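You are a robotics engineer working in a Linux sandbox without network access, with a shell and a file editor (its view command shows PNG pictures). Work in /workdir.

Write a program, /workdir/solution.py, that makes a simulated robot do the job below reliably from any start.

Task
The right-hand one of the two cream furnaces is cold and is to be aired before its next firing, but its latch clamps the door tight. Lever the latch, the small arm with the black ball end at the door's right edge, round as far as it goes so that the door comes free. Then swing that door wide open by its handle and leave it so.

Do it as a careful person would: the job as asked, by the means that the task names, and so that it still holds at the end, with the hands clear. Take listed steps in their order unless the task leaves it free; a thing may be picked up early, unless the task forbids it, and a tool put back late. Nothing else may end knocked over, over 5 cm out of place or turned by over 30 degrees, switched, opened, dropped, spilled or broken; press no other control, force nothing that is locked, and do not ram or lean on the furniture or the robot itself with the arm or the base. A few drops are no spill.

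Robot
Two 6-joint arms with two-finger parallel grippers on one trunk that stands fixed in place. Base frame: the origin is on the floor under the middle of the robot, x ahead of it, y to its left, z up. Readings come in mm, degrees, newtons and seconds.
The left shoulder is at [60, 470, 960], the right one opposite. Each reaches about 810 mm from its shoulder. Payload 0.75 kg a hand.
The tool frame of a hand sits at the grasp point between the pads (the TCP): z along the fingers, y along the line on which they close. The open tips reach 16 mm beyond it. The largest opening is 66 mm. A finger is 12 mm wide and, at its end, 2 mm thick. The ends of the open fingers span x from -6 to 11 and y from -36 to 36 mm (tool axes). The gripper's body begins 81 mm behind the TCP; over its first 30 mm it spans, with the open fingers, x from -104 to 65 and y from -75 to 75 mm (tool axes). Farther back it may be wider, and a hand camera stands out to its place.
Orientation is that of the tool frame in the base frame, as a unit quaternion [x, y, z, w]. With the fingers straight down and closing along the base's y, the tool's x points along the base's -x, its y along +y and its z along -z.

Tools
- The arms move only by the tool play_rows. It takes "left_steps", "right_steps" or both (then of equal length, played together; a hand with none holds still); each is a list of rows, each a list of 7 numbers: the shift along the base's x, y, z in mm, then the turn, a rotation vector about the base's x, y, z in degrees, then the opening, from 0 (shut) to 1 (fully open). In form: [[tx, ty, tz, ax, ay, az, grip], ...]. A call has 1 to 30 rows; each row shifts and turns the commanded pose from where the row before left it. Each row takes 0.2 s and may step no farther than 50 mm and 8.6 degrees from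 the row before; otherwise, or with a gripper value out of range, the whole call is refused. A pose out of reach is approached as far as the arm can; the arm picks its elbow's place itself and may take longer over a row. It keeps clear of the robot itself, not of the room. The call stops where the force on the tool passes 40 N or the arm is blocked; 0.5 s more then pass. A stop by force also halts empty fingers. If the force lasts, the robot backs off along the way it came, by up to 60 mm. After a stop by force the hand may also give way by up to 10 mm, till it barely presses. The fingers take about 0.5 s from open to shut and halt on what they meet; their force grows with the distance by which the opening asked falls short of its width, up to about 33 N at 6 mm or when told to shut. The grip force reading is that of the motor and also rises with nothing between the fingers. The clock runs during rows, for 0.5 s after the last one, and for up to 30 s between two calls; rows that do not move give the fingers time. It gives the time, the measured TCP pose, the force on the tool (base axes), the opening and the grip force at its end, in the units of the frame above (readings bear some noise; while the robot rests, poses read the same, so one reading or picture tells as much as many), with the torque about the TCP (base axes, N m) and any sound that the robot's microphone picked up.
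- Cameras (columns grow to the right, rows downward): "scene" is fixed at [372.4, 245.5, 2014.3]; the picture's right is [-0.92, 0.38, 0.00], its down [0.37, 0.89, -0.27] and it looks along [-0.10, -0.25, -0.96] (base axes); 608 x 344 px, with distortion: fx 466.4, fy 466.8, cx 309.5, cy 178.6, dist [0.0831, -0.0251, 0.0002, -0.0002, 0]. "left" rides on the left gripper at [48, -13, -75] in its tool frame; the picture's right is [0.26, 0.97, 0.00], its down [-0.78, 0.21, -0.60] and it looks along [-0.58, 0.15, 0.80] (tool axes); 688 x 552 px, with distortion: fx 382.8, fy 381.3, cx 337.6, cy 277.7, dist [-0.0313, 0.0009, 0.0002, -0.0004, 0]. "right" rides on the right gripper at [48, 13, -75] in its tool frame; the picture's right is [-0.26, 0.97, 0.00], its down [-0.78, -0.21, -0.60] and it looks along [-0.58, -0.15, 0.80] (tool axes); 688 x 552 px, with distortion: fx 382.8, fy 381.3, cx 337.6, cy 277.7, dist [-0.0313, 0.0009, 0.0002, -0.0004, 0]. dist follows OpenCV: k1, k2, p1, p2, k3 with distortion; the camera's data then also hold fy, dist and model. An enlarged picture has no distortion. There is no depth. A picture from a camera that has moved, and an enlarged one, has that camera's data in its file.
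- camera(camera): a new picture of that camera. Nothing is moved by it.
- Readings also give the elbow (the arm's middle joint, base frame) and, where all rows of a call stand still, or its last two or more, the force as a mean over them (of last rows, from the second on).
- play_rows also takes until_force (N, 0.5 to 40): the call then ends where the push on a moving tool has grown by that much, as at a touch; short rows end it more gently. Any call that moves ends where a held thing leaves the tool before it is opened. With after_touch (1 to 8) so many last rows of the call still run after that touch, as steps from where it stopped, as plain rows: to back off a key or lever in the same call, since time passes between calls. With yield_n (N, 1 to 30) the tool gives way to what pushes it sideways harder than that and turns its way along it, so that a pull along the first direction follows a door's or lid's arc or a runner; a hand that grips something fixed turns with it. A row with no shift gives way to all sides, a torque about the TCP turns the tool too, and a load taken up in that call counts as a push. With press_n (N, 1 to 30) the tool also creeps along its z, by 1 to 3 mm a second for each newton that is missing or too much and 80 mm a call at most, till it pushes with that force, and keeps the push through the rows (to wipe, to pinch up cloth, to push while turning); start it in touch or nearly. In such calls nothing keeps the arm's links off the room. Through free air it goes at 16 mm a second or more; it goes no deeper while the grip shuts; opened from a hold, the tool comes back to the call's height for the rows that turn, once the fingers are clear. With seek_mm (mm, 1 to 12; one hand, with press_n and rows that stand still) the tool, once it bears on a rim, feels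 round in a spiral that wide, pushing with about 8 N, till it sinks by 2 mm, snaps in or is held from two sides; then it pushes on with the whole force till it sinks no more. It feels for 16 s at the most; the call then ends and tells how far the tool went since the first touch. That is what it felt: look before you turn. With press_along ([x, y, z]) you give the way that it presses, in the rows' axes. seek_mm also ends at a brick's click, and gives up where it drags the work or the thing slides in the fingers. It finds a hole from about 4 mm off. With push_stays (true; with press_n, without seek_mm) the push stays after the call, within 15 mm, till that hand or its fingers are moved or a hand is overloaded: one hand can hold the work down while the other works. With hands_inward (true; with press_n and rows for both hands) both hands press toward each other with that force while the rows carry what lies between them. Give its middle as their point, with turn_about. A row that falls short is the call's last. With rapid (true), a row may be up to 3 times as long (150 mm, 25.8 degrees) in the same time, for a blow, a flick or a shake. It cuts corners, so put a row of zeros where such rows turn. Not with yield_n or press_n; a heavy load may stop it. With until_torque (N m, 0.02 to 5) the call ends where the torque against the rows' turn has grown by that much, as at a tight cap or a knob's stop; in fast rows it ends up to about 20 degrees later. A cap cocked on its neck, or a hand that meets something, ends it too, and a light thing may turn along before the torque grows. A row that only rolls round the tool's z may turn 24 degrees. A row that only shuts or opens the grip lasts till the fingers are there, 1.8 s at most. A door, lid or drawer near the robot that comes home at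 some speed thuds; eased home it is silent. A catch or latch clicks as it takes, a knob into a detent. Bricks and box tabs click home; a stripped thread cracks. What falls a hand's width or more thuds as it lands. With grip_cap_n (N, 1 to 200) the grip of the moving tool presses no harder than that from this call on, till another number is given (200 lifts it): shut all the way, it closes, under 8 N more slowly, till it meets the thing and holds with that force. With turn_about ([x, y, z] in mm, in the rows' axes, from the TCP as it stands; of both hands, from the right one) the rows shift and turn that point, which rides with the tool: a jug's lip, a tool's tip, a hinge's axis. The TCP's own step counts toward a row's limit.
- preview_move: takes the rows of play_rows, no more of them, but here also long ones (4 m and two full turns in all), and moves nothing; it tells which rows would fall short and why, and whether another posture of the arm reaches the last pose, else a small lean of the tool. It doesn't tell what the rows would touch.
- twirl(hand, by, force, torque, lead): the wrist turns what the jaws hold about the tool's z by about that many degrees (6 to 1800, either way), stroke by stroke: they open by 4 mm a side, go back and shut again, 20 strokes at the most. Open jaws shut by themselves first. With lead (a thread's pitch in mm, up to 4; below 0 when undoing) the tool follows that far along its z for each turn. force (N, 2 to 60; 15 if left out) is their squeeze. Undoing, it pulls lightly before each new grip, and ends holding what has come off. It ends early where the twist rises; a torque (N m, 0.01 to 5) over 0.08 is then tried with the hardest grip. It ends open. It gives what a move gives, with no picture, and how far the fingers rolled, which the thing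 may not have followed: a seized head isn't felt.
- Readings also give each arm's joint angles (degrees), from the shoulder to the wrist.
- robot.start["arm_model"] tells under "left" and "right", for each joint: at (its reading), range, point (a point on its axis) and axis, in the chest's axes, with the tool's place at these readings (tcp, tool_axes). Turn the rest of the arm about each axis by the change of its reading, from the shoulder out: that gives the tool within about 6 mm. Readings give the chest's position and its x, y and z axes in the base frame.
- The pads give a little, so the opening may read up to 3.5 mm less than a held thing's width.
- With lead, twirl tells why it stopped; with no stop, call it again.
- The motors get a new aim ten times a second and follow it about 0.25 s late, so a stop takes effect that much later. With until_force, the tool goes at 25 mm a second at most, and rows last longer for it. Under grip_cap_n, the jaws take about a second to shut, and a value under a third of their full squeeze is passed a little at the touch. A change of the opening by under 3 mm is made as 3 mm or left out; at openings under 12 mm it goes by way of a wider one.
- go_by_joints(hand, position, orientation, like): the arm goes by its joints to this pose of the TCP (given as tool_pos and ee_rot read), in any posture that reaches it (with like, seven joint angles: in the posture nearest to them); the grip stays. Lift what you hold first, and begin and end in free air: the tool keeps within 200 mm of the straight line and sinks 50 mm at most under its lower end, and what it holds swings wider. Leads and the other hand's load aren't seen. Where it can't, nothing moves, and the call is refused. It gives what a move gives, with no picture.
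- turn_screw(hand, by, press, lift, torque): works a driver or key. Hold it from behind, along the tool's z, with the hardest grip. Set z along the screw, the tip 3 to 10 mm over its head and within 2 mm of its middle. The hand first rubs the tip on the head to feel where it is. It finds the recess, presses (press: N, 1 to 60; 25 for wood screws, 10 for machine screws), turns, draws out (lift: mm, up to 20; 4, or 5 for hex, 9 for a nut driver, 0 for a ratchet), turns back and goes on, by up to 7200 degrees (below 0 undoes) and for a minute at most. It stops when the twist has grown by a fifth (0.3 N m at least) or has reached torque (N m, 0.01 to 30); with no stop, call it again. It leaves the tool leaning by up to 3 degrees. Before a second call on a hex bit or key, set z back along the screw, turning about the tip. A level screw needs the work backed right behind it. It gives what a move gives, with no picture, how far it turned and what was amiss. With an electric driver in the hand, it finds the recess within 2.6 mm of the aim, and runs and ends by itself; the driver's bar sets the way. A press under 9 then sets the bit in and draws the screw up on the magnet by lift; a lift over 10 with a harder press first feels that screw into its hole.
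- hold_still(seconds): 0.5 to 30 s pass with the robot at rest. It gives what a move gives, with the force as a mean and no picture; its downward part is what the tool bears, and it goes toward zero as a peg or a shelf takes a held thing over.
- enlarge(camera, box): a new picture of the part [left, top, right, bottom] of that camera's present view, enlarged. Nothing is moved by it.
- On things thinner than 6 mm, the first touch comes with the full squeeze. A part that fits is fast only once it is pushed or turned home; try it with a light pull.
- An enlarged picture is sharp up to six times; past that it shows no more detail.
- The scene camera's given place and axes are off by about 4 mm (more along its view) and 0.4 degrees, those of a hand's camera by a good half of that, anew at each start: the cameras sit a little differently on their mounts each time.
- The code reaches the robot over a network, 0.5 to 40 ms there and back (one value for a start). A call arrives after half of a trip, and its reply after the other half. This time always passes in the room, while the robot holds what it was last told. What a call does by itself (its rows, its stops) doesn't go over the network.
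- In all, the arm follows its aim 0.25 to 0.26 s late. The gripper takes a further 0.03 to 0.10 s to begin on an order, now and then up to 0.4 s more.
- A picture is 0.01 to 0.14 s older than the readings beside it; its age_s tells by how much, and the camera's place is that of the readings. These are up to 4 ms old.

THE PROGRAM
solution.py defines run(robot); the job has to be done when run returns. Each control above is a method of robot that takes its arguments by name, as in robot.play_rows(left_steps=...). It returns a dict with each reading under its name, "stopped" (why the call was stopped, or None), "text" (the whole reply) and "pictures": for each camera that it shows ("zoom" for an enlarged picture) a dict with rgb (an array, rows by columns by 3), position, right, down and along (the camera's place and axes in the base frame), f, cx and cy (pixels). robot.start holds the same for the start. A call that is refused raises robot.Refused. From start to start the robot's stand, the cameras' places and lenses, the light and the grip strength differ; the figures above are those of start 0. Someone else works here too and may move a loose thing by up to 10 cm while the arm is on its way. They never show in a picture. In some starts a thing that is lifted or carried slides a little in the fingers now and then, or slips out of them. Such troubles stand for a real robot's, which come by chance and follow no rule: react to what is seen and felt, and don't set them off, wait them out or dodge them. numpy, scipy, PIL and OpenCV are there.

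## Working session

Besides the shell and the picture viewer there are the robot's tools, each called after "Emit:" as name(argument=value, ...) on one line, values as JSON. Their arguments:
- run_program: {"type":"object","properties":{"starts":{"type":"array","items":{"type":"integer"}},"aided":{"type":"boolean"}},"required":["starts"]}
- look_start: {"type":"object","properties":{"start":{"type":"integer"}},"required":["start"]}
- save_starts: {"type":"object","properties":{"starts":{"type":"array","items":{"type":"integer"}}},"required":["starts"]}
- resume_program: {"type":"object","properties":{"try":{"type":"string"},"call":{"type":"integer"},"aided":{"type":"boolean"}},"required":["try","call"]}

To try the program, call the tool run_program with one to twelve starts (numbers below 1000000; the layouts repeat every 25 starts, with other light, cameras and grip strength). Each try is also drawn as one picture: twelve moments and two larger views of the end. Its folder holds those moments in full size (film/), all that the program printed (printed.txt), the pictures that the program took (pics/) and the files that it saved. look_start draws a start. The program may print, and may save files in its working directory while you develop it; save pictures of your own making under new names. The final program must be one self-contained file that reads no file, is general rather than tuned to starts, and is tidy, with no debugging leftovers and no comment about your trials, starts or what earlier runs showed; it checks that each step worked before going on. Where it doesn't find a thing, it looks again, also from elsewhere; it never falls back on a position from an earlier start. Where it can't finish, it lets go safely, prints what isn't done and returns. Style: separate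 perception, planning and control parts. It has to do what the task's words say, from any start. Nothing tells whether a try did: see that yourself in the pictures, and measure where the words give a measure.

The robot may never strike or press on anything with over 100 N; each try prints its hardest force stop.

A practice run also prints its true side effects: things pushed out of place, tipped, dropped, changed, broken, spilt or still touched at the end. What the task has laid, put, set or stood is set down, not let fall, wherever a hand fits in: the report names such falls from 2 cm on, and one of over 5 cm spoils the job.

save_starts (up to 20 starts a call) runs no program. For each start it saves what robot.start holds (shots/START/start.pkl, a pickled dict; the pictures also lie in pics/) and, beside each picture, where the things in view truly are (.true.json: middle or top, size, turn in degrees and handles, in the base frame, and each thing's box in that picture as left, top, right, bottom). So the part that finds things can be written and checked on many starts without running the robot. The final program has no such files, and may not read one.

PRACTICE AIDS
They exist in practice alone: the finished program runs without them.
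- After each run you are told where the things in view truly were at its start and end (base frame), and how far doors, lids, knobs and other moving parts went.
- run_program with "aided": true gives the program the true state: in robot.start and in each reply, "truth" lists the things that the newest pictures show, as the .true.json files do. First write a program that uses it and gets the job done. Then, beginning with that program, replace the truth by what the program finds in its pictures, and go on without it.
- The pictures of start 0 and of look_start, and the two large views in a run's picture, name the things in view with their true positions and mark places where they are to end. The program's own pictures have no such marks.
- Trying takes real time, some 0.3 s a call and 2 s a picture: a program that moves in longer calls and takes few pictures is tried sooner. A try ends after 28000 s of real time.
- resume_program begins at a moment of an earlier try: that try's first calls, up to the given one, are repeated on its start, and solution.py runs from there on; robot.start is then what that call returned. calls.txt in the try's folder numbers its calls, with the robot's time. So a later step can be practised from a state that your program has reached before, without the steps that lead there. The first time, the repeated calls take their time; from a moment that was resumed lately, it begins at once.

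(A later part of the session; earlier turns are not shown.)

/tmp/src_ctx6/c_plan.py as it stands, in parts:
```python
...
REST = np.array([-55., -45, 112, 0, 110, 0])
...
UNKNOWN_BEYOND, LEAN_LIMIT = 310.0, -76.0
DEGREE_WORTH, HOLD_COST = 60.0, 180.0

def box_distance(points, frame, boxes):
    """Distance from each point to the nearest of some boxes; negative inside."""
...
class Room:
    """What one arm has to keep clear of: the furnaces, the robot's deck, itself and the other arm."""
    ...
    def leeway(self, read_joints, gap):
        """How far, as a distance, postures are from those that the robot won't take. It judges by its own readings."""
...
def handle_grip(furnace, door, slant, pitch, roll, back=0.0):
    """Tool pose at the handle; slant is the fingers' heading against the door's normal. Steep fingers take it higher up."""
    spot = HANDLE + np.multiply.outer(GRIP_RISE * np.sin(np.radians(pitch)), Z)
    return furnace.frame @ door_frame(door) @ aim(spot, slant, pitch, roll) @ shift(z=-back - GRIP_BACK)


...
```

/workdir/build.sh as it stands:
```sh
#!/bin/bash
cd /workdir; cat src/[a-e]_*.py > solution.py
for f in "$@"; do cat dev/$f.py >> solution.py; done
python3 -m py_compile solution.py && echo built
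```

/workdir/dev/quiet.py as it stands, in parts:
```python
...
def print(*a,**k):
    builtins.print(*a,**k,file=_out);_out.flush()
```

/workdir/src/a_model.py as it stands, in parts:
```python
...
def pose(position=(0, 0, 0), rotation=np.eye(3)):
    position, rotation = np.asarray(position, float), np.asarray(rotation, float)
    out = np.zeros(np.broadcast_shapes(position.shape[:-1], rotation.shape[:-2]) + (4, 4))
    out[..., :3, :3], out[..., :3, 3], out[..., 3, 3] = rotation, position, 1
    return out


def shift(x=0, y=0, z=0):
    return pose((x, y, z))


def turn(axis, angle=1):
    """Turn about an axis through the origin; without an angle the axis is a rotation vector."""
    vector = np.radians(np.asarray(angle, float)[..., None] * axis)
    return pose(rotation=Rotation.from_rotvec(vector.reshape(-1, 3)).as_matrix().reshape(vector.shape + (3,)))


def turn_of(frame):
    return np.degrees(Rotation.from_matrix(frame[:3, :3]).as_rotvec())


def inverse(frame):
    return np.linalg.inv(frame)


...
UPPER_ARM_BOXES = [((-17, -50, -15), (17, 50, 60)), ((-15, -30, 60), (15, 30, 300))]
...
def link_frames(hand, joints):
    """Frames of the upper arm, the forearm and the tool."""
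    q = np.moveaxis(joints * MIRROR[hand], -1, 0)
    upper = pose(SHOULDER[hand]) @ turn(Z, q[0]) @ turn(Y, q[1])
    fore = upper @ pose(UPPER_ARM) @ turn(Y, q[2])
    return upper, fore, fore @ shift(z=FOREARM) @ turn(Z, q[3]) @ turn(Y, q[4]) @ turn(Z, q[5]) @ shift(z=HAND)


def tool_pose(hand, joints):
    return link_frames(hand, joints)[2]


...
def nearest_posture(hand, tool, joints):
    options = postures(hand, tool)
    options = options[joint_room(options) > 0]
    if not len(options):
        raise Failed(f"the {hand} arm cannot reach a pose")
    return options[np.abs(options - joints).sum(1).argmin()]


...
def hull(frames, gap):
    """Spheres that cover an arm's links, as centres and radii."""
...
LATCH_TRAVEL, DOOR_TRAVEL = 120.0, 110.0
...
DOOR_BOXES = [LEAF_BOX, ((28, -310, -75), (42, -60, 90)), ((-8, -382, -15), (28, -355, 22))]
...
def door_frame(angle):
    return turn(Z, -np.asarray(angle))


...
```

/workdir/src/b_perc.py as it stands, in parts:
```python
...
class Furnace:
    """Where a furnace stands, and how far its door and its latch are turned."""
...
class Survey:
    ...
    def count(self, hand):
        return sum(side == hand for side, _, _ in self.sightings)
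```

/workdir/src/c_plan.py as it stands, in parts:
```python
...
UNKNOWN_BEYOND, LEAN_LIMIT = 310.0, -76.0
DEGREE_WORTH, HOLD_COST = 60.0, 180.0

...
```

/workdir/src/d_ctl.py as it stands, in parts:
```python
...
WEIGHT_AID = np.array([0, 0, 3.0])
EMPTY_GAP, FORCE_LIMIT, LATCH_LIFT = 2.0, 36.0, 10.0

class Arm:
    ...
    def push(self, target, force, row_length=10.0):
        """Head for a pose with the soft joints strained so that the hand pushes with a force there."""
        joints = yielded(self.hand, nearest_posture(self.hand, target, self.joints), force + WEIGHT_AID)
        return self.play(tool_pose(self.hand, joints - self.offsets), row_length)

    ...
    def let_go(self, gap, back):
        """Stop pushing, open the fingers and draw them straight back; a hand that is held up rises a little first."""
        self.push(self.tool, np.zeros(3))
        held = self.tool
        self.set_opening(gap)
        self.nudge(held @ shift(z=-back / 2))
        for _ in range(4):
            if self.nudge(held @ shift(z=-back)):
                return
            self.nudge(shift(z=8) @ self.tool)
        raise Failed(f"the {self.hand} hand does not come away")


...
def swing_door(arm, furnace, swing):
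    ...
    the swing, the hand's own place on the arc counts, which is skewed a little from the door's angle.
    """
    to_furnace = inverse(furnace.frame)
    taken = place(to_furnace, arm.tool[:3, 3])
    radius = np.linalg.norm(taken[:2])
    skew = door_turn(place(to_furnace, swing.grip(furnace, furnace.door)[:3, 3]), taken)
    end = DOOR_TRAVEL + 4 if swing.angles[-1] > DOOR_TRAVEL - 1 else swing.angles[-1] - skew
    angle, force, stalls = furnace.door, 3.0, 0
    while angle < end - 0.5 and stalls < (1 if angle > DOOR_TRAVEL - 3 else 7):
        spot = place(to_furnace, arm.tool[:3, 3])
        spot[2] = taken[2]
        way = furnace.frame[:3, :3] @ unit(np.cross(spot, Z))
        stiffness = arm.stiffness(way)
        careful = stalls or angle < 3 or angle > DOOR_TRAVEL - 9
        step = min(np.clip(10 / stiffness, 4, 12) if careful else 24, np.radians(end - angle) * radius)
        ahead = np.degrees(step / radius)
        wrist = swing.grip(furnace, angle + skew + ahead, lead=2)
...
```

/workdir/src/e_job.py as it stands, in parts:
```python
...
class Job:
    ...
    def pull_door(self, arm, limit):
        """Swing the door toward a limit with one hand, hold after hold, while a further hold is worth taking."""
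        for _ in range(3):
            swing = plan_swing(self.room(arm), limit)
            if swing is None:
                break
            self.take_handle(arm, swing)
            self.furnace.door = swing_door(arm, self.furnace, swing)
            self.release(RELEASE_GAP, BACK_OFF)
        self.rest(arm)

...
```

```bash
cd /workdir && cat > dev/bound.py <<'EOF'
import glob,re,numpy as np
np.set_printoptions(precision=0,suppress=True,linewidth=200)
ns={};exec(''.join(open(f).read() for f in sorted(glob.glob('src/[a-e]_*.py'))),ns);globals().update(ns)
rows=[]
for d in sorted(glob.glob('runs/03[0389]_*')):
    L=open(d+'/out.txt').read().split('\n');last=None
    for i,l in enumerate(L):
        m=re.match(r'\s+l push\S+ t .* lag \[([^]]*)\].* q \[([^]]*)\] L \S+ D (\S+)',l)
        if m and m.group(3)!='None' and 93<float(m.group(3))<100 and (L[i+1].startswith('>> release') or 'TEXT' in L[i+1]):
            rows.append((d[5:],np.array(m.group(2).split(),float),np.array(m.group(1).split(),float)[1],'TEXT' in L[i+1],float(m.group(3))))
for d,q,lag,sh,D in sorted(rows,key=lambda r:(r[1][5]>0,r[2])):
    fr=link_frames('left',q[None]);c,r=hull(fr,8)
    b0=(box_distance(c,fr[0],UPPER_ARM_BOXES[:1])-r)[0];b1=(box_distance(c,fr[0],UPPER_ARM_BOXES[1:])-r)[0]
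    print(f'{d:12s} D{D:.1f} lag{lag:5.1f}','SHORT' if sh else '     ',q,'tcp',fr[2][0,:3,3],'body %.0f(%d) %.0f(%d) fing %.0f(%d) %.0f'%(b0[20:30].min(),b0[20:30].argmin(),b1[20:30].min(),b1[20:30].argmin(),b0[30:].min(),b0[30:].argmin(),b1[30:].min()))
EOF
python3 dev/bound.py
```

```text
038_start44  D94.8 lag  2.4       [  -7.  -45.  150.   31.  114. -141.] tcp [  72.  377. 1007.] body 53(5) 55(5) fing 26(4) 45
033_start33  D96.4 lag  6.3 SHORT [ -11.  -46.  149.   29.  116. -143.] tcp [  74.  384. 1010.] body 58(5) 59(5) fing 24(4) 40
039_start33  D96.2 lag  6.9 SHORT [ -11.  -45.  150.   30.  117. -143.] tcp [  69.  381. 1011.] body 54(5) 56(5) fing 22(4) 38
030_start15  D95.4 lag  7.8 SHORT [  -8.  -44.  151.   31.  115. -145.] tcp [  68.  377. 1006.] body 48(5) 50(5) fing 21(4) 40
039_start44  D94.8 lag  8.1 SHORT [  -8.  -46.  150.   32.  115. -141.] tcp [  71.  375. 1010.] body 53(5) 55(5) fing 27(4) 45
038_start49  D97.6 lag  0.8       [ -7. -56. 146.  23. 114.  50.] tcp [  72.  400. 1009.] body 72(8) 73(8) fing 21(9) 43
038_start45  D97.7 lag  1.5       [  1. -55. 146.  27. 111.  56.] tcp [  72.  385. 1011.] body 72(8) 73(8) fing 34(7) 56
030_start27  D98.1 lag  1.6       [ -2. -54. 147.  26. 112.  48.] tcp [  71.  389. 1007.] body 66(8) 68(8) fing 27(7) 48
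033_start17  D95.8 lag  1.6       [  2. -57. 146.  22. 112.  60.] tcp [  67.  400. 1006.] body 74(8) 74(8) fing 20(9) 46
033_start47  D97.9 lag  1.6       [ -6. -55. 146.  25. 114.  53.] tcp [  72.  394. 1012.] body 73(8) 74(8) fing 26(7) 47
033_start15  D98.1 lag  1.8       [ -2. -51. 145.  26. 114.  48.] tcp [  74.  390. 1016.] body 76(8) 77(8) fing 32(7) 52
033_start45  D98.4 lag  1.8       [ -9. -57. 146.  25. 114.  50.] tcp [  74.  394. 1012.] body 72(8) 73(8) fing 26(7) 46
030_start33  D96.8 lag  2.2       [-10. -58. 147.  28. 114.  52.] tcp [  74.  385. 1012.] body 69(8) 70(8) fing 31(7) 48
039_start69  D98.2 lag  2.2       [ -9. -56. 146.  26. 114.  49.] tcp [  76.  392. 1013.] body 72(8) 73(8) fing 29(7) 48
030_start42  D94.8 lag  2.3       [  9. -56. 147.  24. 108.  63.] tcp [ 67. 391. 999.] body 68(8) 69(8) fing 26(7) 54
038_start2   D98.0 lag  2.5       [-12. -57. 148.  26. 115.  45.] tcp [  70.  391. 1007.] body 63(8) 65(8) fing 20(7) 39
030_start44  D97.4 lag  2.9       [ -9. -57. 148.  26. 113.  49.] tcp [  72.  390. 1004.] body 63(8) 65(8) fing 22(7) 43
030_start17  D94.2 lag  3.5       [  8. -55. 147.  23. 108.  61.] tcp [ 70. 394. 998.] body 67(8) 69(8) fing 23(7) 53
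039_start40  D96.7 lag  3.6       [ -1. -53. 145.  28. 113.  49.] tcp [  74.  384. 1018.] body 75(8) 77(8) fing 38(7) 57
033_start49  D97.0 lag  6.4 SHORT [ -8. -57. 146.  24. 114.  51.] tcp [  73.  397. 1011.] body 73(8) 73(8) fing 24(9) 45
038_start42  D94.0 lag  6.7 SHORT [ -1. -64. 148.  24. 111.  67.] tcp [  63.  394. 1000.] body 68(8) 67(8) fing 20(7) 44
039_start49  D97.5 lag  6.9 SHORT [ -5. -57. 147.  24. 113.  52.] tcp [  69.  396. 1005.] body 68(8) 69(8) fing 21(7) 43
039_start67  D95.5 lag  8.3 SHORT [  4. -55. 147.  23. 111.  56.] tcp [  66.  397. 1001.] body 68(8) 69(8) fing 20(7) 46
039_start42  D94.9 lag 11.0       [  2. -56. 147.  22. 111.  56.] tcp [  68.  400. 1000.] body 68(8) 69(8) fing 18(9) 44
```

```bash
cd /workdir && cat > dev/worth.py <<'EOF'
import glob,re,numpy as np
src=''.join(open(f).read() for f in sorted(glob.glob('src/[a-e]_*.py')))
cases=[]
for d in sorted(glob.glob('runs/039_*'))+['runs/038_start44','runs/033_start33','runs/038_start5','runs/038_start6']:
    l=[l for l in open(d+'/out.txt') if l.startswith('<< pull_door')][0]
    b=[np.array(x.replace(',',' ').split(),float) for x in re.findall(r'\[([^]]*)\]',l)]
    cases.append((d[5:],b[0],b[1][2],b[2]))
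for w in (60,120,200):
    ns={};exec(src.replace('DEGREE_WORTH, HOLD_COST = 60.0','DEGREE_WORTH, HOLD_COST = %f'%w),ns)
    out=[]
    for d,pos,yaw,off in cases:
        F=ns['Furnace'](ns['pose'](pos)@ns['turn'](ns['Z'],yaw),27.6,120);t=d[-2:]+':'
        for _ in range(3):
            s=ns['plan_swing'](ns['Room']('left',F,ns['REST'],off,[]),110)
            if s is None: break
            t+=f' {s.angles[-1]:.0f}/p{s.pitch:.0f}r{s.roll:.0f}';F.door=s.angles[-1]
        out.append(t)
    print(w,' | '.join(out),flush=True)
EOF
timeout 570 python3 dev/worth.py
```

```text
60 33: 97/p40r0 | 40: 82/p40r0 97/p55r180 | 42: 82/p40r0 95/p55r180 | 44: 97/p40r0 | 49: 82/p40r0 98/p55r180 | 67: 82/p40r0 96/p55r180 | 69: 82/p40r0 98/p55r180 | t7: 110/p40r0 | 44: 97/p40r0 | 33: 97/p40r0 | t5: 110/p10r0 | t6: 110/p10r0
120 33: 97/p40r0 | 40: 82/p40r0 97/p55r180 | 42: 82/p40r0 95/p55r180 | 44: 82/p40r0 98/p55r180 | 49: 82/p40r0 98/p55r180 | 67: 82/p40r0 96/p55r180 | 69: 82/p40r0 98/p55r180 | t7: 110/p40r0 | 44: 82/p40r0 98/p55r180 | 33: 97/p40r0 | t5: 110/p10r0 | t6: 110/p10r0
200 33: 97/p40r0 | 40: 82/p40r0 97/p55r180 | 42: 82/p40r0 95/p55r180 | 44: 82/p40r0 98/p55r180 | 49: 82/p40r0 98/p55r180 | 67: 82/p40r0 96/p55r180 | 69: 82/p40r0 98/p55r180 | t7: 110/p40r0 | 44: 82/p40r0 98/p55r180 | 33: 97/p40r0 | t5: 110/p10r0 | t6: 110/p10r0
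```

```bash
cd /workdir && python3 - <<'EOF'
def sub(f,a,b):
    s=open(f).read();assert s.count(a)==1,(f,a,s.count(a));open(f,'w').write(s.replace(a,b))
sub('src/c_plan.py','DEGREE_WORTH, HOLD_COST = 60.0, 180.0','DEGREE_WORTH, HOLD_COST = 120.0, 180.0')
sub('src/d_ctl.py','stalls < (1 if angle > DOOR_TRAVEL - 3 else 7)','stalls < (1 if angle > min(end, DOOR_TRAVEL) - 3 else 7)')
sub('src/d_ctl.py','''        self.push(self.tool, np.zeros(3))
''','''        if self.force > RELAXED:
            self.push(self.tool, np.zeros(3))
''')
sub('src/d_ctl.py','EMPTY_GAP, FORCE_LIMIT, LATCH_LIFT = 2.0, 36.0, 10.0','EMPTY_GAP = 2.0\nRELAXED, FORCE_LIMIT, LATCH_LIFT = 11.0, 36.0, 10.0')
EOF
./build.sh hooks
```

```text
built
```

Emit:
run_program(starts=[42,44,92,58,13,9], aided=true)

```text
start 42: the program ran to its end; ended at 224 s after 186 calls; force stops 0; side effects: none; picture: runs/040_start42/film.png
truly, at the start (base frame, mm): right furnace latch middle [352.0, -81.0, 1066.0], turned to -0.0 degrees (shut 0.0, open 120.0); right furnace door middle [396.0, 108.0, 1073.0], turned to 0.0 degrees (shut 0.0, open 110.0); right furnace controller stop key middle [481.0, 175.0, 1342.0], slid to -0.0 (shut 0.0, open 3.0); right furnace controller start key middle [481.0, 208.0, 1342.0], slid to -0.0 (shut 0.0, open 3.0); right furnace controller heat dial middle [474.0, 65.0, 1366.0], turned to 0.0 degrees (shut 0.0, open 120.0); right furnace controller power switch middle [483.0, -35.0, 1367.0], turned to 24.0 degrees (shut 0.0, open 24.0); left furnace latch middle [352.0, 453.0, 1066.0], turned to -0.0 degrees (shut 0.0, open 120.0); right furnace controller middle [644.0, 100.0, 1360.0], turned -90.0 degrees
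truly, at the end (base frame, mm): right furnace latch middle [352.0, -114.0, 1085.0], turned to 120.0 degrees (shut 0.0, open 120.0); right furnace door middle [210.0, 314.0, 1073.0], turned to 95.9 degrees (shut 0.0, open 110.0); left furnace latch middle [352.0, 453.0, 1066.0], turned to -0.0 degrees (shut 0.0, open 120.0); left furnace door middle [396.0, 642.0, 1073.0], turned to 0.0 degrees (shut 0.0, open 110.0)
truly, parts that move: right furnace latch turns from 0 (shut) to 120 (open) degrees: -0 at the start, -0 to 120 on the way, 120 at the end; right furnace door turns from 0 (shut) to 110 (open) degrees: 0 at the start, 0 to 95.9 on the way, 95.9 at the end; right furnace controller stop key slides from 0 (shut) to 3 (open) mm: -0 at the start, -0 to -0 on the way, -0 at the end; right furnace controller start key slides from 0 (shut) to 3 (open) mm: -0 at the start, -0 to -0 on the way, -0 at the end; right furnace controller heat dial turns from 0 (shut) to 120 (open) degrees: 0 at the start, 0 to 0 on the way, 0 at the end; right furnace controller power switch turns from 0 (shut) to 24 (open) degrees: 24 at the start, 24 to 24 on the way, 24 at the end; left furnace latch turns from 0 (shut) to 120 (open) degrees: -0 at the start, -0 to -0 on the way, -0 at the end; left furnace door turns from 0 (shut) to 110 (open) degrees: 0 at the start, 0 to 0 on the way, 0 at the end
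Done: the latch is at 120 degrees and the door stands open at 96.

start 44: the program ran to its end; ended at 254 s after 218 calls; force stops 6, the hardest at 40 N; side effects: none; picture: runs/040_start44/film.png
truly, at the start (base frame, mm): right furnace latch middle [352.0, -81.0, 1066.0], turned to -0.0 degrees (shut 0.0, open 120.0); right furnace door middle [396.0, 108.0, 1073.0], turned to 0.0 degrees (shut 0.0, open 110.0); left furnace latch middle [352.0, 453.0, 1066.0], turned to -0.0 degrees (shut 0.0, open 120.0); left furnace door middle [396.0, 642.0, 1073.0], turned to 0.0 degrees (shut 0.0, open 110.0); left furnace controller power switch middle [483.0, 499.0, 1367.0], turned to 24.0 degrees (shut 0.0, open 24.0); left furnace controller heat dial middle [474.0, 599.0, 1366.0], turned to 0.0 degrees (shut 0.0, open 120.0); left furnace controller stop key middle [481.0, 709.0, 1342.0], slid to -0.0 (shut 0.0, open 3.0); right furnace controller start key middle [481.0, 208.0, 1342.0], slid to -0.0 (shut 0.0, open 3.0); right furnace controller stop key middle [481.0, 175.0, 1342.0], slid to -0.0 (shut 0.0, open 3.0); left furnace controller middle [644.0, 634.0, 1360.0], turned -90.0 degrees
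truly, at the end (base frame, mm): right furnace latch middle [352.0, -114.0, 1085.0], turned to 120.0 degrees (shut 0.0, open 120.0); right furnace door middle [210.0, 318.0, 1073.0], turned to 97.2 degrees (shut 0.0, open 110.0); left furnace latch middle [352.0, 453.0, 1066.0], turned to -0.0 degrees (shut 0.0, open 120.0); left furnace door middle [396.0, 642.0, 1073.0], turned to 0.0 degrees (shut 0.0, open 110.0); left furnace controller power switch middle [483.0, 499.0, 1367.0], turned to 24.0 degrees (shut 0.0, open 24.0); left furnace controller heat dial middle [474.0, 599.0, 1366.0], turned to 0.0 degrees (shut 0.0, open 120.0); left furnace controller stop key middle [481.0, 709.0, 1342.0], slid to -0.0 (shut 0.0, open 3.0)
truly, parts that move: right furnace latch turns from 0 (shut) to 120 (open) degrees: -0 at the start, -0 to 120 on the way, 120 at the end; right furnace door turns from 0 (shut) to 110 (open) degrees: 0 at the start, 0 to 97.2 on the way, 97.2 at the end; left furnace latch turns from 0 (shut) to 120 (open) degrees: -0 at the start, -0 to -0 on the way, -0 at the end; left furnace door turns from 0 (shut) to 110 (open) degrees: 0 at the start, 0 to 0 on the way, 0 at the end; left furnace controller power switch turns from 0 (shut) to 24 (open) degrees: 24 at the start, 24 to 24 on the way, 24 at the end; left furnace controller heat dial turns from 0 (shut) to 120 (open) degrees: 0 at the start, 0 to 0 on the way, 0 at the end; left furnace controller stop key slides from 0 (shut) to 3 (open) mm: -0 at the start, -0 to -0 on the way, -0 at the end; right furnace controller start key slides from 0 (shut) to 3 (open) mm: -0 at the start, -0 to -0 on the way, -0 at the end
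Done: the latch is at 120 degrees and the door stands open at 97.

start 92: the program ran to its end; ended at 226 s after 189 calls; force stops 0; side effects: none; picture: runs/040_start92/film.png
truly, at the start (base frame, mm): right furnace latch middle [352.0, -81.0, 1066.0], turned to -0.0 degrees (shut 0.0, open 120.0); right furnace door middle [396.0, 108.0, 1073.0], turned to 0.0 degrees (shut 0.0, open 110.0); right furnace controller stop key middle [481.0, 175.0, 1342.0], slid to -0.0 (shut 0.0, open 3.0); right furnace controller start key middle [481.0, 208.0, 1342.0], slid to -0.0 (shut 0.0, open 3.0); right furnace controller heat dial middle [474.0, 65.0, 1366.0], turned to 0.0 degrees (shut 0.0, open 120.0); right furnace controller power switch middle [483.0, -35.0, 1367.0], turned to 24.0 degrees (shut 0.0, open 24.0); left furnace latch middle [352.0, 453.0, 1066.0], turned to -0.0 degrees (shut 0.0, open 120.0); right furnace controller middle [644.0, 100.0, 1360.0], turned -90.0 degrees
truly, at the end (base frame, mm): right furnace latch middle [352.0, -114.0, 1085.0], turned to 120.0 degrees (shut 0.0, open 120.0); right furnace door middle [209.0, 308.0, 1073.0], turned to 93.9 degrees (shut 0.0, open 110.0); left furnace latch middle [352.0, 453.0, 1066.0], turned to -0.0 degrees (shut 0.0, open 120.0); left furnace door middle [396.0, 642.0, 1073.0], turned to 0.0 degrees (shut 0.0, open 110.0); left furnace controller power switch middle [483.0, 499.0, 1367.0], turned to 24.0 degrees (shut 0.0, open 24.0)
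truly, parts that move: right furnace latch turns from 0 (shut) to 120 (open) degrees: -0 at the start, -0 to 120 on the way, 120 at the end; right furnace door turns from 0 (shut) to 110 (open) degrees: 0 at the start, 0 to 93.9 on the way, 93.9 at the end; right furnace controller stop key slides from 0 (shut) to 3 (open) mm: -0 at the start, -0 to -0 on the way, -0 at the end; right furnace controller start key slides from 0 (shut) to 3 (open) mm: -0 at the start, -0 to -0 on the way, -0 at the end; right furnace controller heat dial turns from 0 (shut) to 120 (open) degrees: 0 at the start, 0 to 0 on the way, 0 at the end; right furnace controller power switch turns from 0 (shut) to 24 (open) degrees: 24 at the start, 24 to 24 on the way, 24 at the end; left furnace latch turns from 0 (shut) to 120 (open) degrees: -0 at the start, -0 to -0 on the way, -0 at the end; left furnace controller power switch turns from 0 (shut) to 24 (open) degrees: 24 at the start, 24 to 24 on the way, 24 at the end
Done: the latch is at 120 degrees and the door stands open at 94.

start 58: the program ran to its end; ended at 194 s after 164 calls; force stops 1, the hardest at 40 N; side effects: none; picture: runs/040_start58/film.png
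truly, at the start (base frame, mm): right furnace latch middle [352.0, -81.0, 1066.0], turned to -0.0 degrees (shut 0.0, open 120.0); right furnace door middle [396.0, 108.0, 1073.0], turned to 0.0 degrees (shut 0.0, open 110.0); left furnace latch middle [352.0, 453.0, 1066.0], turned to -0.0 degrees (shut 0.0, open 120.0); left furnace door middle [396.0, 642.0, 1073.0], turned to 0.0 degrees (shut 0.0, open 110.0)
truly, at the end (base frame, mm): right furnace latch middle [352.0, -114.0, 1085.0], turned to 120.0 degrees (shut 0.0, open 120.0); right furnace door middle [210.0, 317.0, 1073.0], turned to 96.6 degrees (shut 0.0, open 110.0); left furnace latch middle [352.0, 453.0, 1066.0], turned to -0.0 degrees (shut 0.0, open 120.0); left furnace door middle [396.0, 642.0, 1073.0], turned to 0.0 degrees (shut 0.0, open 110.0)
truly, parts that move: right furnace latch turns from 0 (shut) to 120 (open) degrees: -0 at the start, -0 to 120 on the way, 120 at the end; right furnace door turns from 0 (shut) to 110 (open) degrees: 0 at the start, 0 to 96.6 on the way, 96.6 at the end; left furnace latch turns from 0 (shut) to 120 (open) degrees: -0 at the start, -0 to -0 on the way, -0 at the end; left furnace door turns from 0 (shut) to 110 (open) degrees: 0 at the start, 0 to 0 on the way, 0 at the end; left furnace controller power switch turns from 0 (shut) to 24 (open) degrees: 24 at the start, 24 to 24 on the way, 24 at the end; right furnace controller start key slides from 0 (shut) to 3 (open) mm: -0 at the start, -0 to -0 on the way, -0 at the end; right furnace controller stop key slides from 0 (shut) to 3 (open) mm: -0 at the start, -0 to -0 on the way, -0 at the end; right furnace controller heat dial turns from 0 (shut) to 120 (open) degrees: 0 at the start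, 0 to 0 on the way, 0 at the end
Done: the latch is at 119 degrees and the door stands open at 96.

start 13: the program ran to its end; ended at 206 s after 169 calls; force stops 1, the hardest at 40 N; side effects: none; picture: runs/040_start13/film.png
truly, at the start (base frame, mm): right furnace latch middle [552.0, -181.0, 1066.0], turned to -0.0 degrees (shut 0.0, open 120.0); right furnace door middle [596.0, 8.0, 1073.0], turned to 0.0 degrees (shut 0.0, open 110.0); left furnace latch middle [552.0, 353.0, 1066.0], turned to -0.0 degrees (shut 0.0, open 120.0); left furnace door middle [596.0, 542.0, 1073.0], turned to 0.0 degrees (shut 0.0, open 110.0); right furnace controller power switch middle [683.0, -135.0, 1367.0], turned to 24.0 degrees (shut 0.0, open 24.0); right furnace controller heat dial middle [674.0, -35.0, 1366.0], turned to 0.0 degrees (shut 0.0, open 120.0)
truly, at the end (base frame, mm): right furnace latch middle [552.0, -214.0, 1085.0], turned to 120.0 degrees (shut 0.0, open 120.0); right furnace door middle [420.0, 259.0, 1073.0], turned to 110.0 degrees (shut 0.0, open 110.0)
truly, parts that move: right furnace latch turns from 0 (shut) to 120 (open) degrees: -0 at the start, -0 to 120 on the way, 120 at the end; right furnace door turns from 0 (shut) to 110 (open) degrees: 0 at the start, 0 to 110 on the way, 110 at the end; left furnace latch turns from 0 (shut) to 120 (open) degrees: -0 at the start, -0 to -0 on the way, -0 at the end; left furnace door turns from 0 (shut) to 110 (open) degrees: 0 at the start, 0 to 0 on the way, 0 at the end; right furnace controller power switch turns from 0 (shut) to 24 (open) degrees: 24 at the start, 24 to 24 on the way, 24 at the end; right furnace controller heat dial turns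 from 0 (shut) to 120 (open) degrees: 0 at the start, 0 to 0 on the way, 0 at the end; left furnace controller stop key slides from 0 (shut) to 3 (open) mm: -0 at the start, -0 to -0 on the way, -0 at the end; left furnace controller heat dial turns from 0 (shut) to 120 (open) degrees: 0 at the start, 0 to 0 on the way, 0 at the end
Done: the latch is at 119 degrees and the door stands open at 111.

start 9: the program ran to its end; ended at 202 s after 169 calls; force stops 0; side effects: none; picture: runs/040_start9/film.png
truly, at the start (base frame, mm): right furnace latch middle [552.0, -131.0, 1066.0], turned to -0.0 degrees (shut 0.0, open 120.0); right furnace door middle [596.0, 58.0, 1073.0], turned to 0.0 degrees (shut 0.0, open 110.0); left furnace latch middle [552.0, 403.0, 1066.0], turned to -0.0 degrees (shut 0.0, open 120.0); left furnace door middle [596.0, 592.0, 1073.0], turned to 0.0 degrees (shut 0.0, open 110.0)
truly, at the end (base frame, mm): right furnace latch middle [552.0, -164.0, 1085.0], turned to 120.0 degrees (shut 0.0, open 120.0); right furnace door middle [420.0, 309.0, 1073.0], turned to 110.0 degrees (shut 0.0, open 110.0)
truly, parts that move: right furnace latch turns from 0 (shut) to 120 (open) degrees: -0 at the start, -0 to 120 on the way, 120 at the end; right furnace door turns from 0 (shut) to 110 (open) degrees: 0 at the start, 0 to 110 on the way, 110 at the end; left furnace latch turns from 0 (shut) to 120 (open) degrees: -0 at the start, -0 to -0 on the way, -0 at the end; left furnace door turns from 0 (shut) to 110 (open) degrees: 0 at the start, 0 to 0 on the way, 0 at the end; left furnace controller power switch turns from 0 (shut) to 24 (open) degrees: 24 at the start, 24 to 24 on the way, 24 at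 the end; left furnace controller heat dial turns from 0 (shut) to 120 (open) degrees: 0 at the start, 0 to 0 on the way, 0 at the end; right furnace controller power switch turns from 0 (shut) to 24 (open) degrees: 24 at the start, 24 to 24 on the way, 24 at the end; left furnace controller stop key slides from 0 (shut) to 3 (open) mm: -0 at the start, -0 to -0 on the way, -0 at the end
Done: the latch is at 120 degrees and the door stands open at 110.
```

```bash
cd /workdir && python3 dev/sum.py runs/040_start{42,92,44,58} | grep -v "hold right" | cut -c1-300; for s in 92 42; do awk '/>> take_handle/{n++} n>=3' runs/040_start$s/out.txt | cut -c1-200 | grep -B8 -A4 HELD | grep -v "^>>"; grep "FIT 11" runs/040_start$s/out.txt;  grep "<< pull_door" runs/040_start$s/out.txt | tail -1 | cut -c1-150; done; python3 - <<'EOF'
import cv2,numpy as np
fs=['runs/040_start92/fit12.jpg','runs/040_start42/fit12.jpg','runs/039_start69/fit12.jpg']
cv2.imwrite('/tmp/m.png',np.hstack([cv2.imread(f)[30:330,150:550] for f in fs]))
EOF
```

```text
040_start42 #1 m.94 e11 #2 m.96 e70 #3 m.86 e11 #4 m.91 e5 gap33.0 [18 pushes max 15 -> L120.0 D0.0] #6 m.91 e2 l120.1(g126.1) 
  hold left  27.5, 84.1,  40.0,  0.0,  3., 42. #9 m.83 e3 d28.1(g27.5) gap7.8 [16 pushes max 3 -> L120.0 D84.3] 
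  hold left  84.1, 96.1,  55.0,  180.0,  -21., -39. #11 m.82 e6 d83.7(g84.1) gap7.8 [4 pushes max 3 -> L120.0 D95.9] #13 m.90 e7 d96.0(g95.0)
040_start92 #1 m.90 e12 #2 m.96 e71 #3 m.88 e10 #4 m.93 e5 gap33.2 [20 pushes max 25 -> L120.0 D0.0] #6 m.92 e3 l120.0(g122.2) 
  hold left  27.8, 82.3,  40.0,  0.0,  3., 33. #9 m.81 e3 d27.7(g27.8) gap7.6 [16 pushes max 3 -> L120.0 D83.9] 
  hold left  82.5, 95.3,  55.0,  180.0,  -18., -30. #11 m.80 e14 d82.8(g82.5) door 83.9>83.6@198.7 gap7.8 SHORT [3 pushes max 3 -> L120.0 D93.8] #13 m.93 e10 d94.4(g92.7)
040_start44 #1 m.94 e9 #2 m.89 e12 #3 m.85 e18 #4 m.94 e12 gap33.5 [13 pushes max 30 -> L24.1 D0.0] #6 m.90 e4 l23.0(g14.5) #7 m.88 e2 gap33.5 STOP40 STOP40 STOP40 STOP40 STOP40 STOP40 [26 pushes max 31 -> L120.0 D0.0] #9 m.89 e2 l120.3(g121.6) 
  hold left  27.8, 82.3,  40.0,  0.0,  3., 33. #12 m.74 e5 d26.6(g27.8) door 27.4>26.7@184.7 gap7.8 [15 pushes max 3 -> L120.0 D81.8] 
  hold left  82.1, 98.1,  55.0,  180.0,  -21., -36. #14 m.86 e1 d82.1(g82.1) gap8.3 [4 pushes max 3 -> L120.0 D97.1] #16 m.92 e8 d96.9(g97.8)
040_start58 #1 m.93 e6 #2 m.94 e25 #3 m.93 e11 #4 m.88 e15 gap33.6 STOP40 [21 pushes max 24 -> L120.0 D0.0] #6 m.87 e2 l119.2(g120.8) 
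  hold left  27.7, 98.1,  40.0,  0.0,  -6., -42. #9 m.81 e3 d27.8(g27.7) gap5.7 SHORT [19 pushes max 3 -> L120.0 D96.6] #11 m.95 e5 d96.3(g96.0)
  l  t 196.1 p [  68.9  314.9 1012.3] lag [ 1.1 -1.8 -1.2] F [-1.7, 7.1, 5.5] gap 43.7 q [ 63. -64. 147.  14.  72. 138.] L 120.0 D 83.9 
  l  t 196.9 p [  71.2  312.6 1007.2] lag [ 0.6 -1.7 -0.5] F [-0.7, 7.1, 5.3] gap 43.7 q [ 63. -63. 148.  13.  71. 137.] L 120.0 D 83.9 
  l  t 198.7 p [  61.5  312.3 1006.7] lag [10.1 -1.1  0.5] F [-10.0, 9.9, 4.0] gap 7.8 q [ 64. -63. 148.  15.  71. 137.] L 120.0 D 83.6 
  l push3.0 t 200.2 p [  62.9  336.6 1006.3] lag [ 0.9 -0.2  1.4] F [0.3, -5.3, 4.6] gap 7.8 q [ 36. -66. 149.  26.  88. 107.] L 120.0 D 87.6 
  l push0.0 t 201.5 p [  65.6  357.6 1007.7] lag [1.6 2.3 0.5] F [-6.9, -3.2, 1.4] gap 8.2 q [  9. -63. 149.  28. 106.  74.] L 120.0 D 91.4 
  l push0.0 t 202.7 p [  68.8  370.6 1007.8] lag [1.2 9.3 1.3] F [-3.5, -4.6, 4.0] gap 8.2 q [  2. -59. 148.  25. 110.  61.] L 120.0 D 93.8 
     TEXT STOP ["left hand out of reach, approached as far as the arm can: row 3 (row 3: the arm would meet the robot's body; short by 5.0 mm and 2.0 degrees)"]
HELD 12
  l  t 204.1 p [  68.7  373.7 1006.2] lag [ 0.1 -3.2  1.2] F [-7.2, -4.6, -0.6] gap 20.2 q [  2. -59. 148.  24. 111.  60.] L 120.0 D 93.9 
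  l  t 205.2 p [  76.6  382.5 1022.7] lag [ 1.4 -2.9  3.5] F [-8.2, -5.2, -7.7] gap 20.2 q [ -6. -57. 144.  22. 115.  54.] L 120.0 D 93.9 
  l  t 206.4 p [  84.6  394.3 1043.5] lag [ 1. -3.  3.] F [-7.6, -4.3, -8.3] gap 20.2 q [-13. -54. 140.  20. 120.  48.] L 120.0 D 93.9 
FIT 11 match 0.80 door 82.8 latch 120.0 guess 82.5 120.0 dhandle [10.3  7.7 -4.9] drot [ 2.3 -0.6  1.8] at [ 409.4  304.8 1060.7]
<< pull_door [ 399.7  290.9 1062.3] [ 0.   0.  -0.5] 92.7043811215624 119.95345617860667 {'left': array([-1.4, -0.6,  0.4,  7.1, -1.4,  2.2]), 'right'
  l  t 192.7 p [  56.5  317.  1011.4] lag [ 0.9 -1.7 -1.8] F [-0.9, 7.7, 5.0] gap 43.6 q [ 61. -63. 147.  18.  75. 132.] L 120.0 D 84.4 
  l  t 193.5 p [  58.4  315.3 1008. ] lag [ 0.4 -1.7 -1.2] F [-4.6, 5.4, 5.3] gap 43.6 q [ 60. -63. 148.  19.  74. 130.] L 120.0 D 84.4 
  l  t 195.1 p [  61.4  314.8 1007.5] lag [-2.5 -1.3 -0.8] F [-0.2, 4.8, 2.8] gap 7.8 q [ 60. -62. 148.  18.  74. 130.] L 120.0 D 84.5 
  l push3.0 t 196.4 p [  62.9  339.  1007.8] lag [ 1.3 -0.3  0.5] F [-1.4, -4.3, 5.9] gap 8.2 q [ 30. -64. 149.  28.  92.  99.] L 120.0 D 88.6 
  l push0.0 t 197.8 p [  66.8  359.5 1008.9] lag [0.5 2.7 0.1] F [-4.2, -3.3, 0.0] gap 9.2 q [ 14. -58. 147.  26. 105.  70.] L 120.0 D 92.2 
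  l push0.0 t 198.9 p [  72.6  380.  1009.5] lag [ 0.2  2.6 -0.7] F [-2.9, -5.1, 3.2] gap 9.6 q [  5. -53. 146.  21. 111.  53.] L 120.0 D 95.9 
  l push0.0 t 199.7 p [  72.7  380.4 1009.5] lag [ 1.   2.2 -0.6] F [-3.0, -1.2, 4.0] gap 9.6 q [  5. -53. 146.  21. 111.  53.] L 120.0 D 95.9 
HELD 12
  l  t 201.3 p [  71.9  382.7 1008.4] lag [ 1.5 -0.2  0.2] F [-6.1, 2.5, -0.2] gap 19.6 q [  6. -53. 146.  20. 111.  50.] L 120.0 D 95.9 
  l  t 202.4 p [  82.6  390.5 1024.5] lag [2.3 0.  2.7] F [-10.4, -2.5, -7.7] gap 19.6 q [ -1. -51. 142.  19. 115.  48.] L 120.0 D 95.9 
  l  t 203.6 p [  91.4  400.7 1045. ] lag [ 2.5 -0.4  2.8] F [-8.3, -3.9, -6.8] gap 19.6 q [ -5. -49. 137.  18. 119.  44.] L 120.0 D 95.9 
FIT 11 match 0.82 door 83.7 latch 120.1 guess 84.1 120.1 dhandle [-3.7  2.5 -3.5] drot [2.3 1.4 0.6] at [ 397.3  295.3 1049.5]
<< pull_door [ 399.   290.1 1062. ] [ 0.   0.  -0.4] 95.02163503654465 120.14482087231171 {'left': array([-1.5, -0.5,  0.4,  6.9, -1.3,  2.1]), 'right
```

View /tmp/m.png

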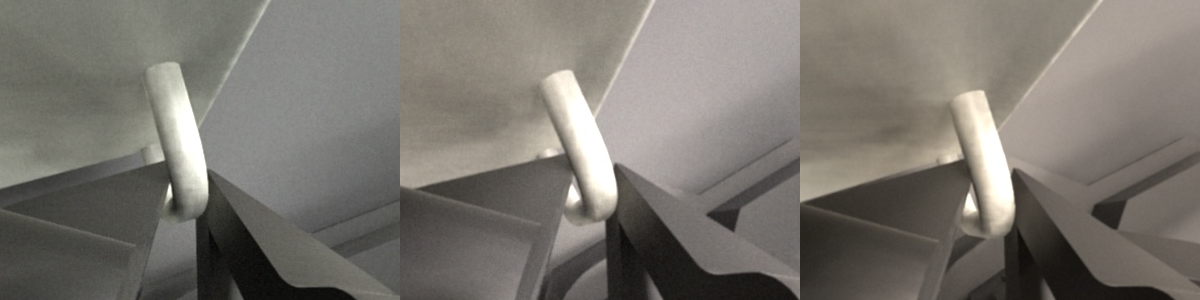

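```bash
cd /workdir && cat > dev/slant.py <<'EOF'
import glob,re,numpy as np
np.set_printoptions(precision=0,suppress=True,linewidth=200)
src=''.join(open(f).read() for f in sorted(glob.glob('src/[a-e]_*.py')))
ns={};exec(src,ns);globals().update(ns)
F=Furnace(pose((399.7,290.9,1062.3))@turn(Z,-.5),95,120);off=np.array([-1.4,-.6,.4,7.1,-1.4,2.2])
room=Room('left',F,REST,off,[])
for pitch in (45,55,65):
  for s in (-27,-33,-39,-42,-45):
    q=nearest_posture('left',handle_grip(F,95,s,pitch,180),np.array([0,-60,146,22,112,60]))
    c,r=hull(link_frames('left',q[None]),6);d=(box_distance(c,F.frame@door_frame(95),DOOR_BOXES)-r)[0]
    print(pitch,s,(q-off).round(),'lee %.0f'%room.leeway((q-off)[None],6)[0],'door',d[20:],'arm %.0f'%d[:20].min())
EOF
python3 dev/slant.py
```

```text
45 -27 [-16. -53. 150.  24. 118.  43.] lee -2 door [100.  77. 125. 138.  51.  41.  29.  76.  98.  41.  47.  59.  32.  44.  26.  37.  20.  26.  15.  19.] arm 54
45 -33 [ -9. -50. 149.  23. 116.  43.] lee 2 door [ 94.  72. 118. 130.  45.  32.  27.  75. 100.  41.  43.  58.  29.  44.  24.  37.  19.  27.  15.  19.] arm 58
45 -39 [ -3. -47. 148.  23. 115.  42.] lee 5 door [ 86.  66. 110. 120.  38.  23.  24.  73. 101.  41.  39.  56.  25.  43.  21.  36.  18.  27.  15.  20.] arm 62
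45 -42 [ -0. -46. 148.  23. 114.  42.] lee 7 door [ 82.  62. 105. 115.  35.  18.  23.  72. 101.  41.  36.  55.  24.  43.  20.  36.  18.  27.  15.  20.] arm 63
45 -45 [  2. -45. 147.  23. 113.  41.] lee 9 door [ 78.  59. 100. 109.  31.  13.  22.  71. 101.  40.  34.  54.  22.  42.  19.  36.  17.  27.  15.  21.] arm 63
55 -27 [ -2. -58. 147.  23. 113.  58.] lee 12 door [ 79.  62. 115. 133.  39.  30.  14.  65.  87.  26.  41.  54.  24.  36.  22.  33.  19.  25.  16.  20.] arm 63
55 -33 [  3. -56. 146.  22. 111.  56.] lee 13 door [ 74.  58. 109. 125.  34.  21.  12.  64.  89.  27.  38.  53.  21.  36.  20.  33.  18.  26.  16.  20.] arm 63
55 -39 [  8. -53. 145.  21. 110.  54.] lee 14 door [ 68.  53. 101. 116.  28.  13.  11.  63.  91.  27.  34.  51.  18.  36.  18.  33.  17.  26.  16.  21.] arm 63
55 -42 [ 10. -52. 145.  21. 110.  53.] lee 15 door [ 65.  50.  97. 111.  25.   8.  10.  63.  91.  28.  32.  50.  17.  36.  17.  33.  17.  26.  16.  21.] arm 63
55 -45 [ 12. -51. 144.  21. 110.  52.] lee 16 door [ 61.  48.  93. 105.  22.   4.  10.  62.  92.  28.  30.  49.  16.  35.  16.  33.  16.  26.  16.  22.] arm 63
65 -27 [ 21. -61. 144.  18. 104.  80.] lee 22 door [ 56.  46. 102. 124.  26.  17.  -2.  52.  75.  10.  34.  47.  15.  28.  18.  29.  18.  24.  17.  21.] arm 64
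65 -33 [ 23. -59. 143.  17. 104.  75.] lee 23 door [ 52.  42.  97. 117.  22.   9.  -2.  52.  77.  12.  31.  46.  13.  28.  17.  30.  17.  25.  17.  21.] arm 64
65 -39 [ 26. -57. 142.  17. 104.  71.] lee 25 door [ 48.  39.  90. 108.  17.   2.  -3.  52.  80.  14.  28.  45.  11.  28.  15.  30.  16.  25.  17.  22.] arm 62
65 -42 [ 27. -56. 142.  17. 104.  69.] lee 26 door [ 45.  37.  87. 103.  14.  -2.  -3.  52.  81.  15.  26.  45.  10.  29.  14.  30.  16.  25.  17.  22.] arm 59
65 -45 [ 28. -55. 142.  16. 104.  67.] lee 27 door [43. 34. 83. 98. 12. -6. -3. 51. 82. 16. 24. 44.  9. 29. 13. 30. 15. 25. 17. 22.] arm 56
```

```bash
cd /workdir && grep -n -E "19[6-9]\.[0-9]|200\.[0-9]" runs/040_start92/calls.txt | cut -c1-140; cat > dev/prev2.py <<'EOF'


def run(robot):
    import re
    R=robot.start
    cur=pose(R['left_tool_pos'],Rotation.from_quat(R['left_ee_rot']).as_matrix())
    F=Furnace(pose((399.7,290.9,1062.3))@turn(Z,-.5),95,120);off=np.array([-1.4,-.6,.4,7.1,-1.4,2.2])
    def read(T,near):
        q=nearest_posture('left',T,near);return tool_pose('left',q-off),q
    room=Room('left',F,REST,off,[]);first=True
    for pitch,dz,deep in ((55,0,0),(55,-5,0),(55,5,0),(50,0,0),(60,0,0)):
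        out=[]
        for s in (-24,-30,-36,-42):
            near=np.delete(R['left_joint angles'],2);last=cur;rows=[];angs=list(np.arange(86,92,2))+list(np.arange(92,102,0.5));lee=[]
            for a in angs:
                T,near=read(shift(z=dz)@handle_grip(F,a,s,pitch,180,-deep),near);lee.append(room.leeway((near-off)[None],6)[0])
                rows.append([*(T[:3,3]-last[:3,3]).tolist(),*turn_of(T@inverse(last)).tolist(),0]);last=T
            t=robot.preview_move(left_steps=rows)['text']
            if first: print(t[:300]);first=False
            m=re.search(r'rows? (\d+)',t[t.find('short') - 200 if t.find('short')>200 else 0:]) if 'short' in t else None
            m=re.search(r'row (\d+):',t)
            out.append(f's{s}: {angs[int(m.group(1))-1]} (lee {lee[int(m.group(1))-1]:.0f})' if m else f's{s}: none')
        print(pitch,dz,*out)
EOF
./build.sh prev2
```

```text
165:165 196.1 s play_rows
166:166 196.9 s play_rows
167:167 198.7 s play_rows
168:168 200.2 s play_rows
built
```

Emit:
resume_program(try="runs/040_start92", call=167, aided=true)

```text
start 92: the program ran to its end; ended at 199 s after 20 calls; force stops 0; side effects: furnace2 door is still touched; furnace2 door was not taken as far as it goes; picture: runs/041_start92/film.png
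truly, at the start (base frame, mm): right furnace latch middle [352.0, -81.0, 1066.0], turned to -0.0 degrees (shut 0.0, open 120.0); right furnace door middle [396.0, 108.0, 1073.0], turned to 0.0 degrees (shut 0.0, open 110.0); right furnace controller stop key middle [481.0, 175.0, 1342.0], slid to -0.0 (shut 0.0, open 3.0); right furnace controller start key middle [481.0, 208.0, 1342.0], slid to -0.0 (shut 0.0, open 3.0); right furnace controller heat dial middle [474.0, 65.0, 1366.0], turned to 0.0 degrees (shut 0.0, open 120.0); right furnace controller power switch middle [483.0, -35.0, 1367.0], turned to 24.0 degrees (shut 0.0, open 24.0); left furnace latch middle [352.0, 453.0, 1066.0], turned to -0.0 degrees (shut 0.0, open 120.0); right furnace controller middle [644.0, 100.0, 1360.0], turned -90.0 degrees
truly, at the end (base frame, mm): right furnace latch middle [352.0, -114.0, 1085.0], turned to 120.0 degrees (shut 0.0, open 120.0); right furnace door middle [210.0, 274.0, 1073.0], turned to 83.6 degrees (shut 0.0, open 110.0); left furnace latch middle [352.0, 453.0, 1066.0], turned to -0.0 degrees (shut 0.0, open 120.0)
truly, parts that move: right furnace latch turns from 0 (shut) to 120 (open) degrees: -0 at the start, -0 to 120 on the way, 120 at the end; right furnace door turns from 0 (shut) to 110 (open) degrees: 0 at the start, 0 to 83.9 on the way, 83.6 at the end; right furnace controller stop key slides from 0 (shut) to 3 (open) mm: -0 at the start, -0 to -0 on the way, -0 at the end; right furnace controller start key slides from 0 (shut) to 3 (open) mm: -0 at the start, -0 to -0 on the way, -0 at the end; right furnace controller heat dial turns from 0 (shut) to 120 (open) degrees: 0 at the start, 0 to 0 on the way, 0 at the end; right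 furnace controller power switch turns from 0 (shut) to 24 (open) degrees: 24 at the start, 24 to 24 on the way, 24 at the end; left furnace latch turns from 0 (shut) to 120 (open) degrees: -0 at the start, -0 to -0 on the way, -0 at the end; left furnace controller power switch turns from 0 (shut) to 24 (open) degrees: 24 at the start, 24 to 24 on the way, 24 at the end
left hand would fall short: row 13, 14, 15, 16, 17, 18, 19, 20, 21, 22, 23 (row 13: the arm would meet the robot's body; short by 4.0 mm and 1.0 degrees; no clear posture reaches the last pose from here; it does with the tool turned by [12.0, -9.0, -1.0] degrees about the base axes)
55 0 s-24: 96.5 (lee 3) s-30: 97.5 (lee 0) s-36: 98.5 (lee 1) s-42: 99.0 (lee 5)
55 -5 s-24: 96.0 (lee 3) s-30: 97.5 (lee -3) s-36: 98.0 (lee -2) s-42: 98.5 (lee 1)
55 5 s-24: 97.0 (lee 3) s-30: 98.0 (lee 3) s-36: 98.5 (lee 5) s-42: 99.5 (lee 8)
50 0 s-24: 94.0 (lee 8) s-30: 95.5 (lee 4) s-36: 97.0 (lee -0) s-42: 97.5 (lee 0)
60 0 s-24: 99.0 (lee 1) s-30: 99.5 (lee 4) s-36: 100.5 (lee 7) s-42: 101.0 (lee 10)
```

```bash
cd /workdir && cat > dev/prev3.py <<'EOF'


def run(robot):
    np.set_printoptions(precision=1,suppress=True,linewidth=250)
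    R=robot.start
    rd=lambda R: pose(R['left_tool_pos'],Rotation.from_quat(R['left_ee_rot']).as_matrix())
    last=rd(R);last[:3,3]+=(10.1,-1.1,0.5)
    F=Furnace(pose((399.7,290.9,1062.3))@turn(Z,-.5),95,120);off=np.array([-1.4,-.6,.4,7.1,-1.4,2.2])
    near=np.delete(R['left_joint angles'],2)
    for a,s in ((88,-24),(91,-30),(93,-30),(94,-30),(95,-30),(95,-30),(96,-30),(96,-36),(96,-40),(97,-40),(98,-40)):
        near=nearest_posture('left',shift(x=-2,z=-3)@handle_grip(F,a,s,55,180),near);T=tool_pose('left',near-off)
        row=[*((T[:3,3]-last[:3,3])/3).tolist(),*(turn_of(T@inverse(last))/3).tolist(),0]
        pv=robot.preview_move(left_steps=[row]*3)['text']
        R=robot.play_rows(left_steps=[row]*3);last=T
        D=[t.get('now') for t in R.get('truth',[]) if t['name']=='right furnace door']
        short=[l[l.find('short by'):][:32] for l in R['text'].split('\n') if 'short' in l]
        print(a,s,'lag',T[:3,3]-rd(R)[:3,3],turn_of(T@inverse(rd(R))),'F',R['left_contact_force'],'dq',near-off-np.delete(R['left_joint angles'],2),D,short,(R['stopped'] or '')[:60],'PV' if 'short' in pv else '')
        if short or R['stopped']: print('   ',R['text'][:260].replace('\n',' '))
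        if R['stopped']: last=rd(R)
EOF
./build.sh prev3
```

```text
built
```

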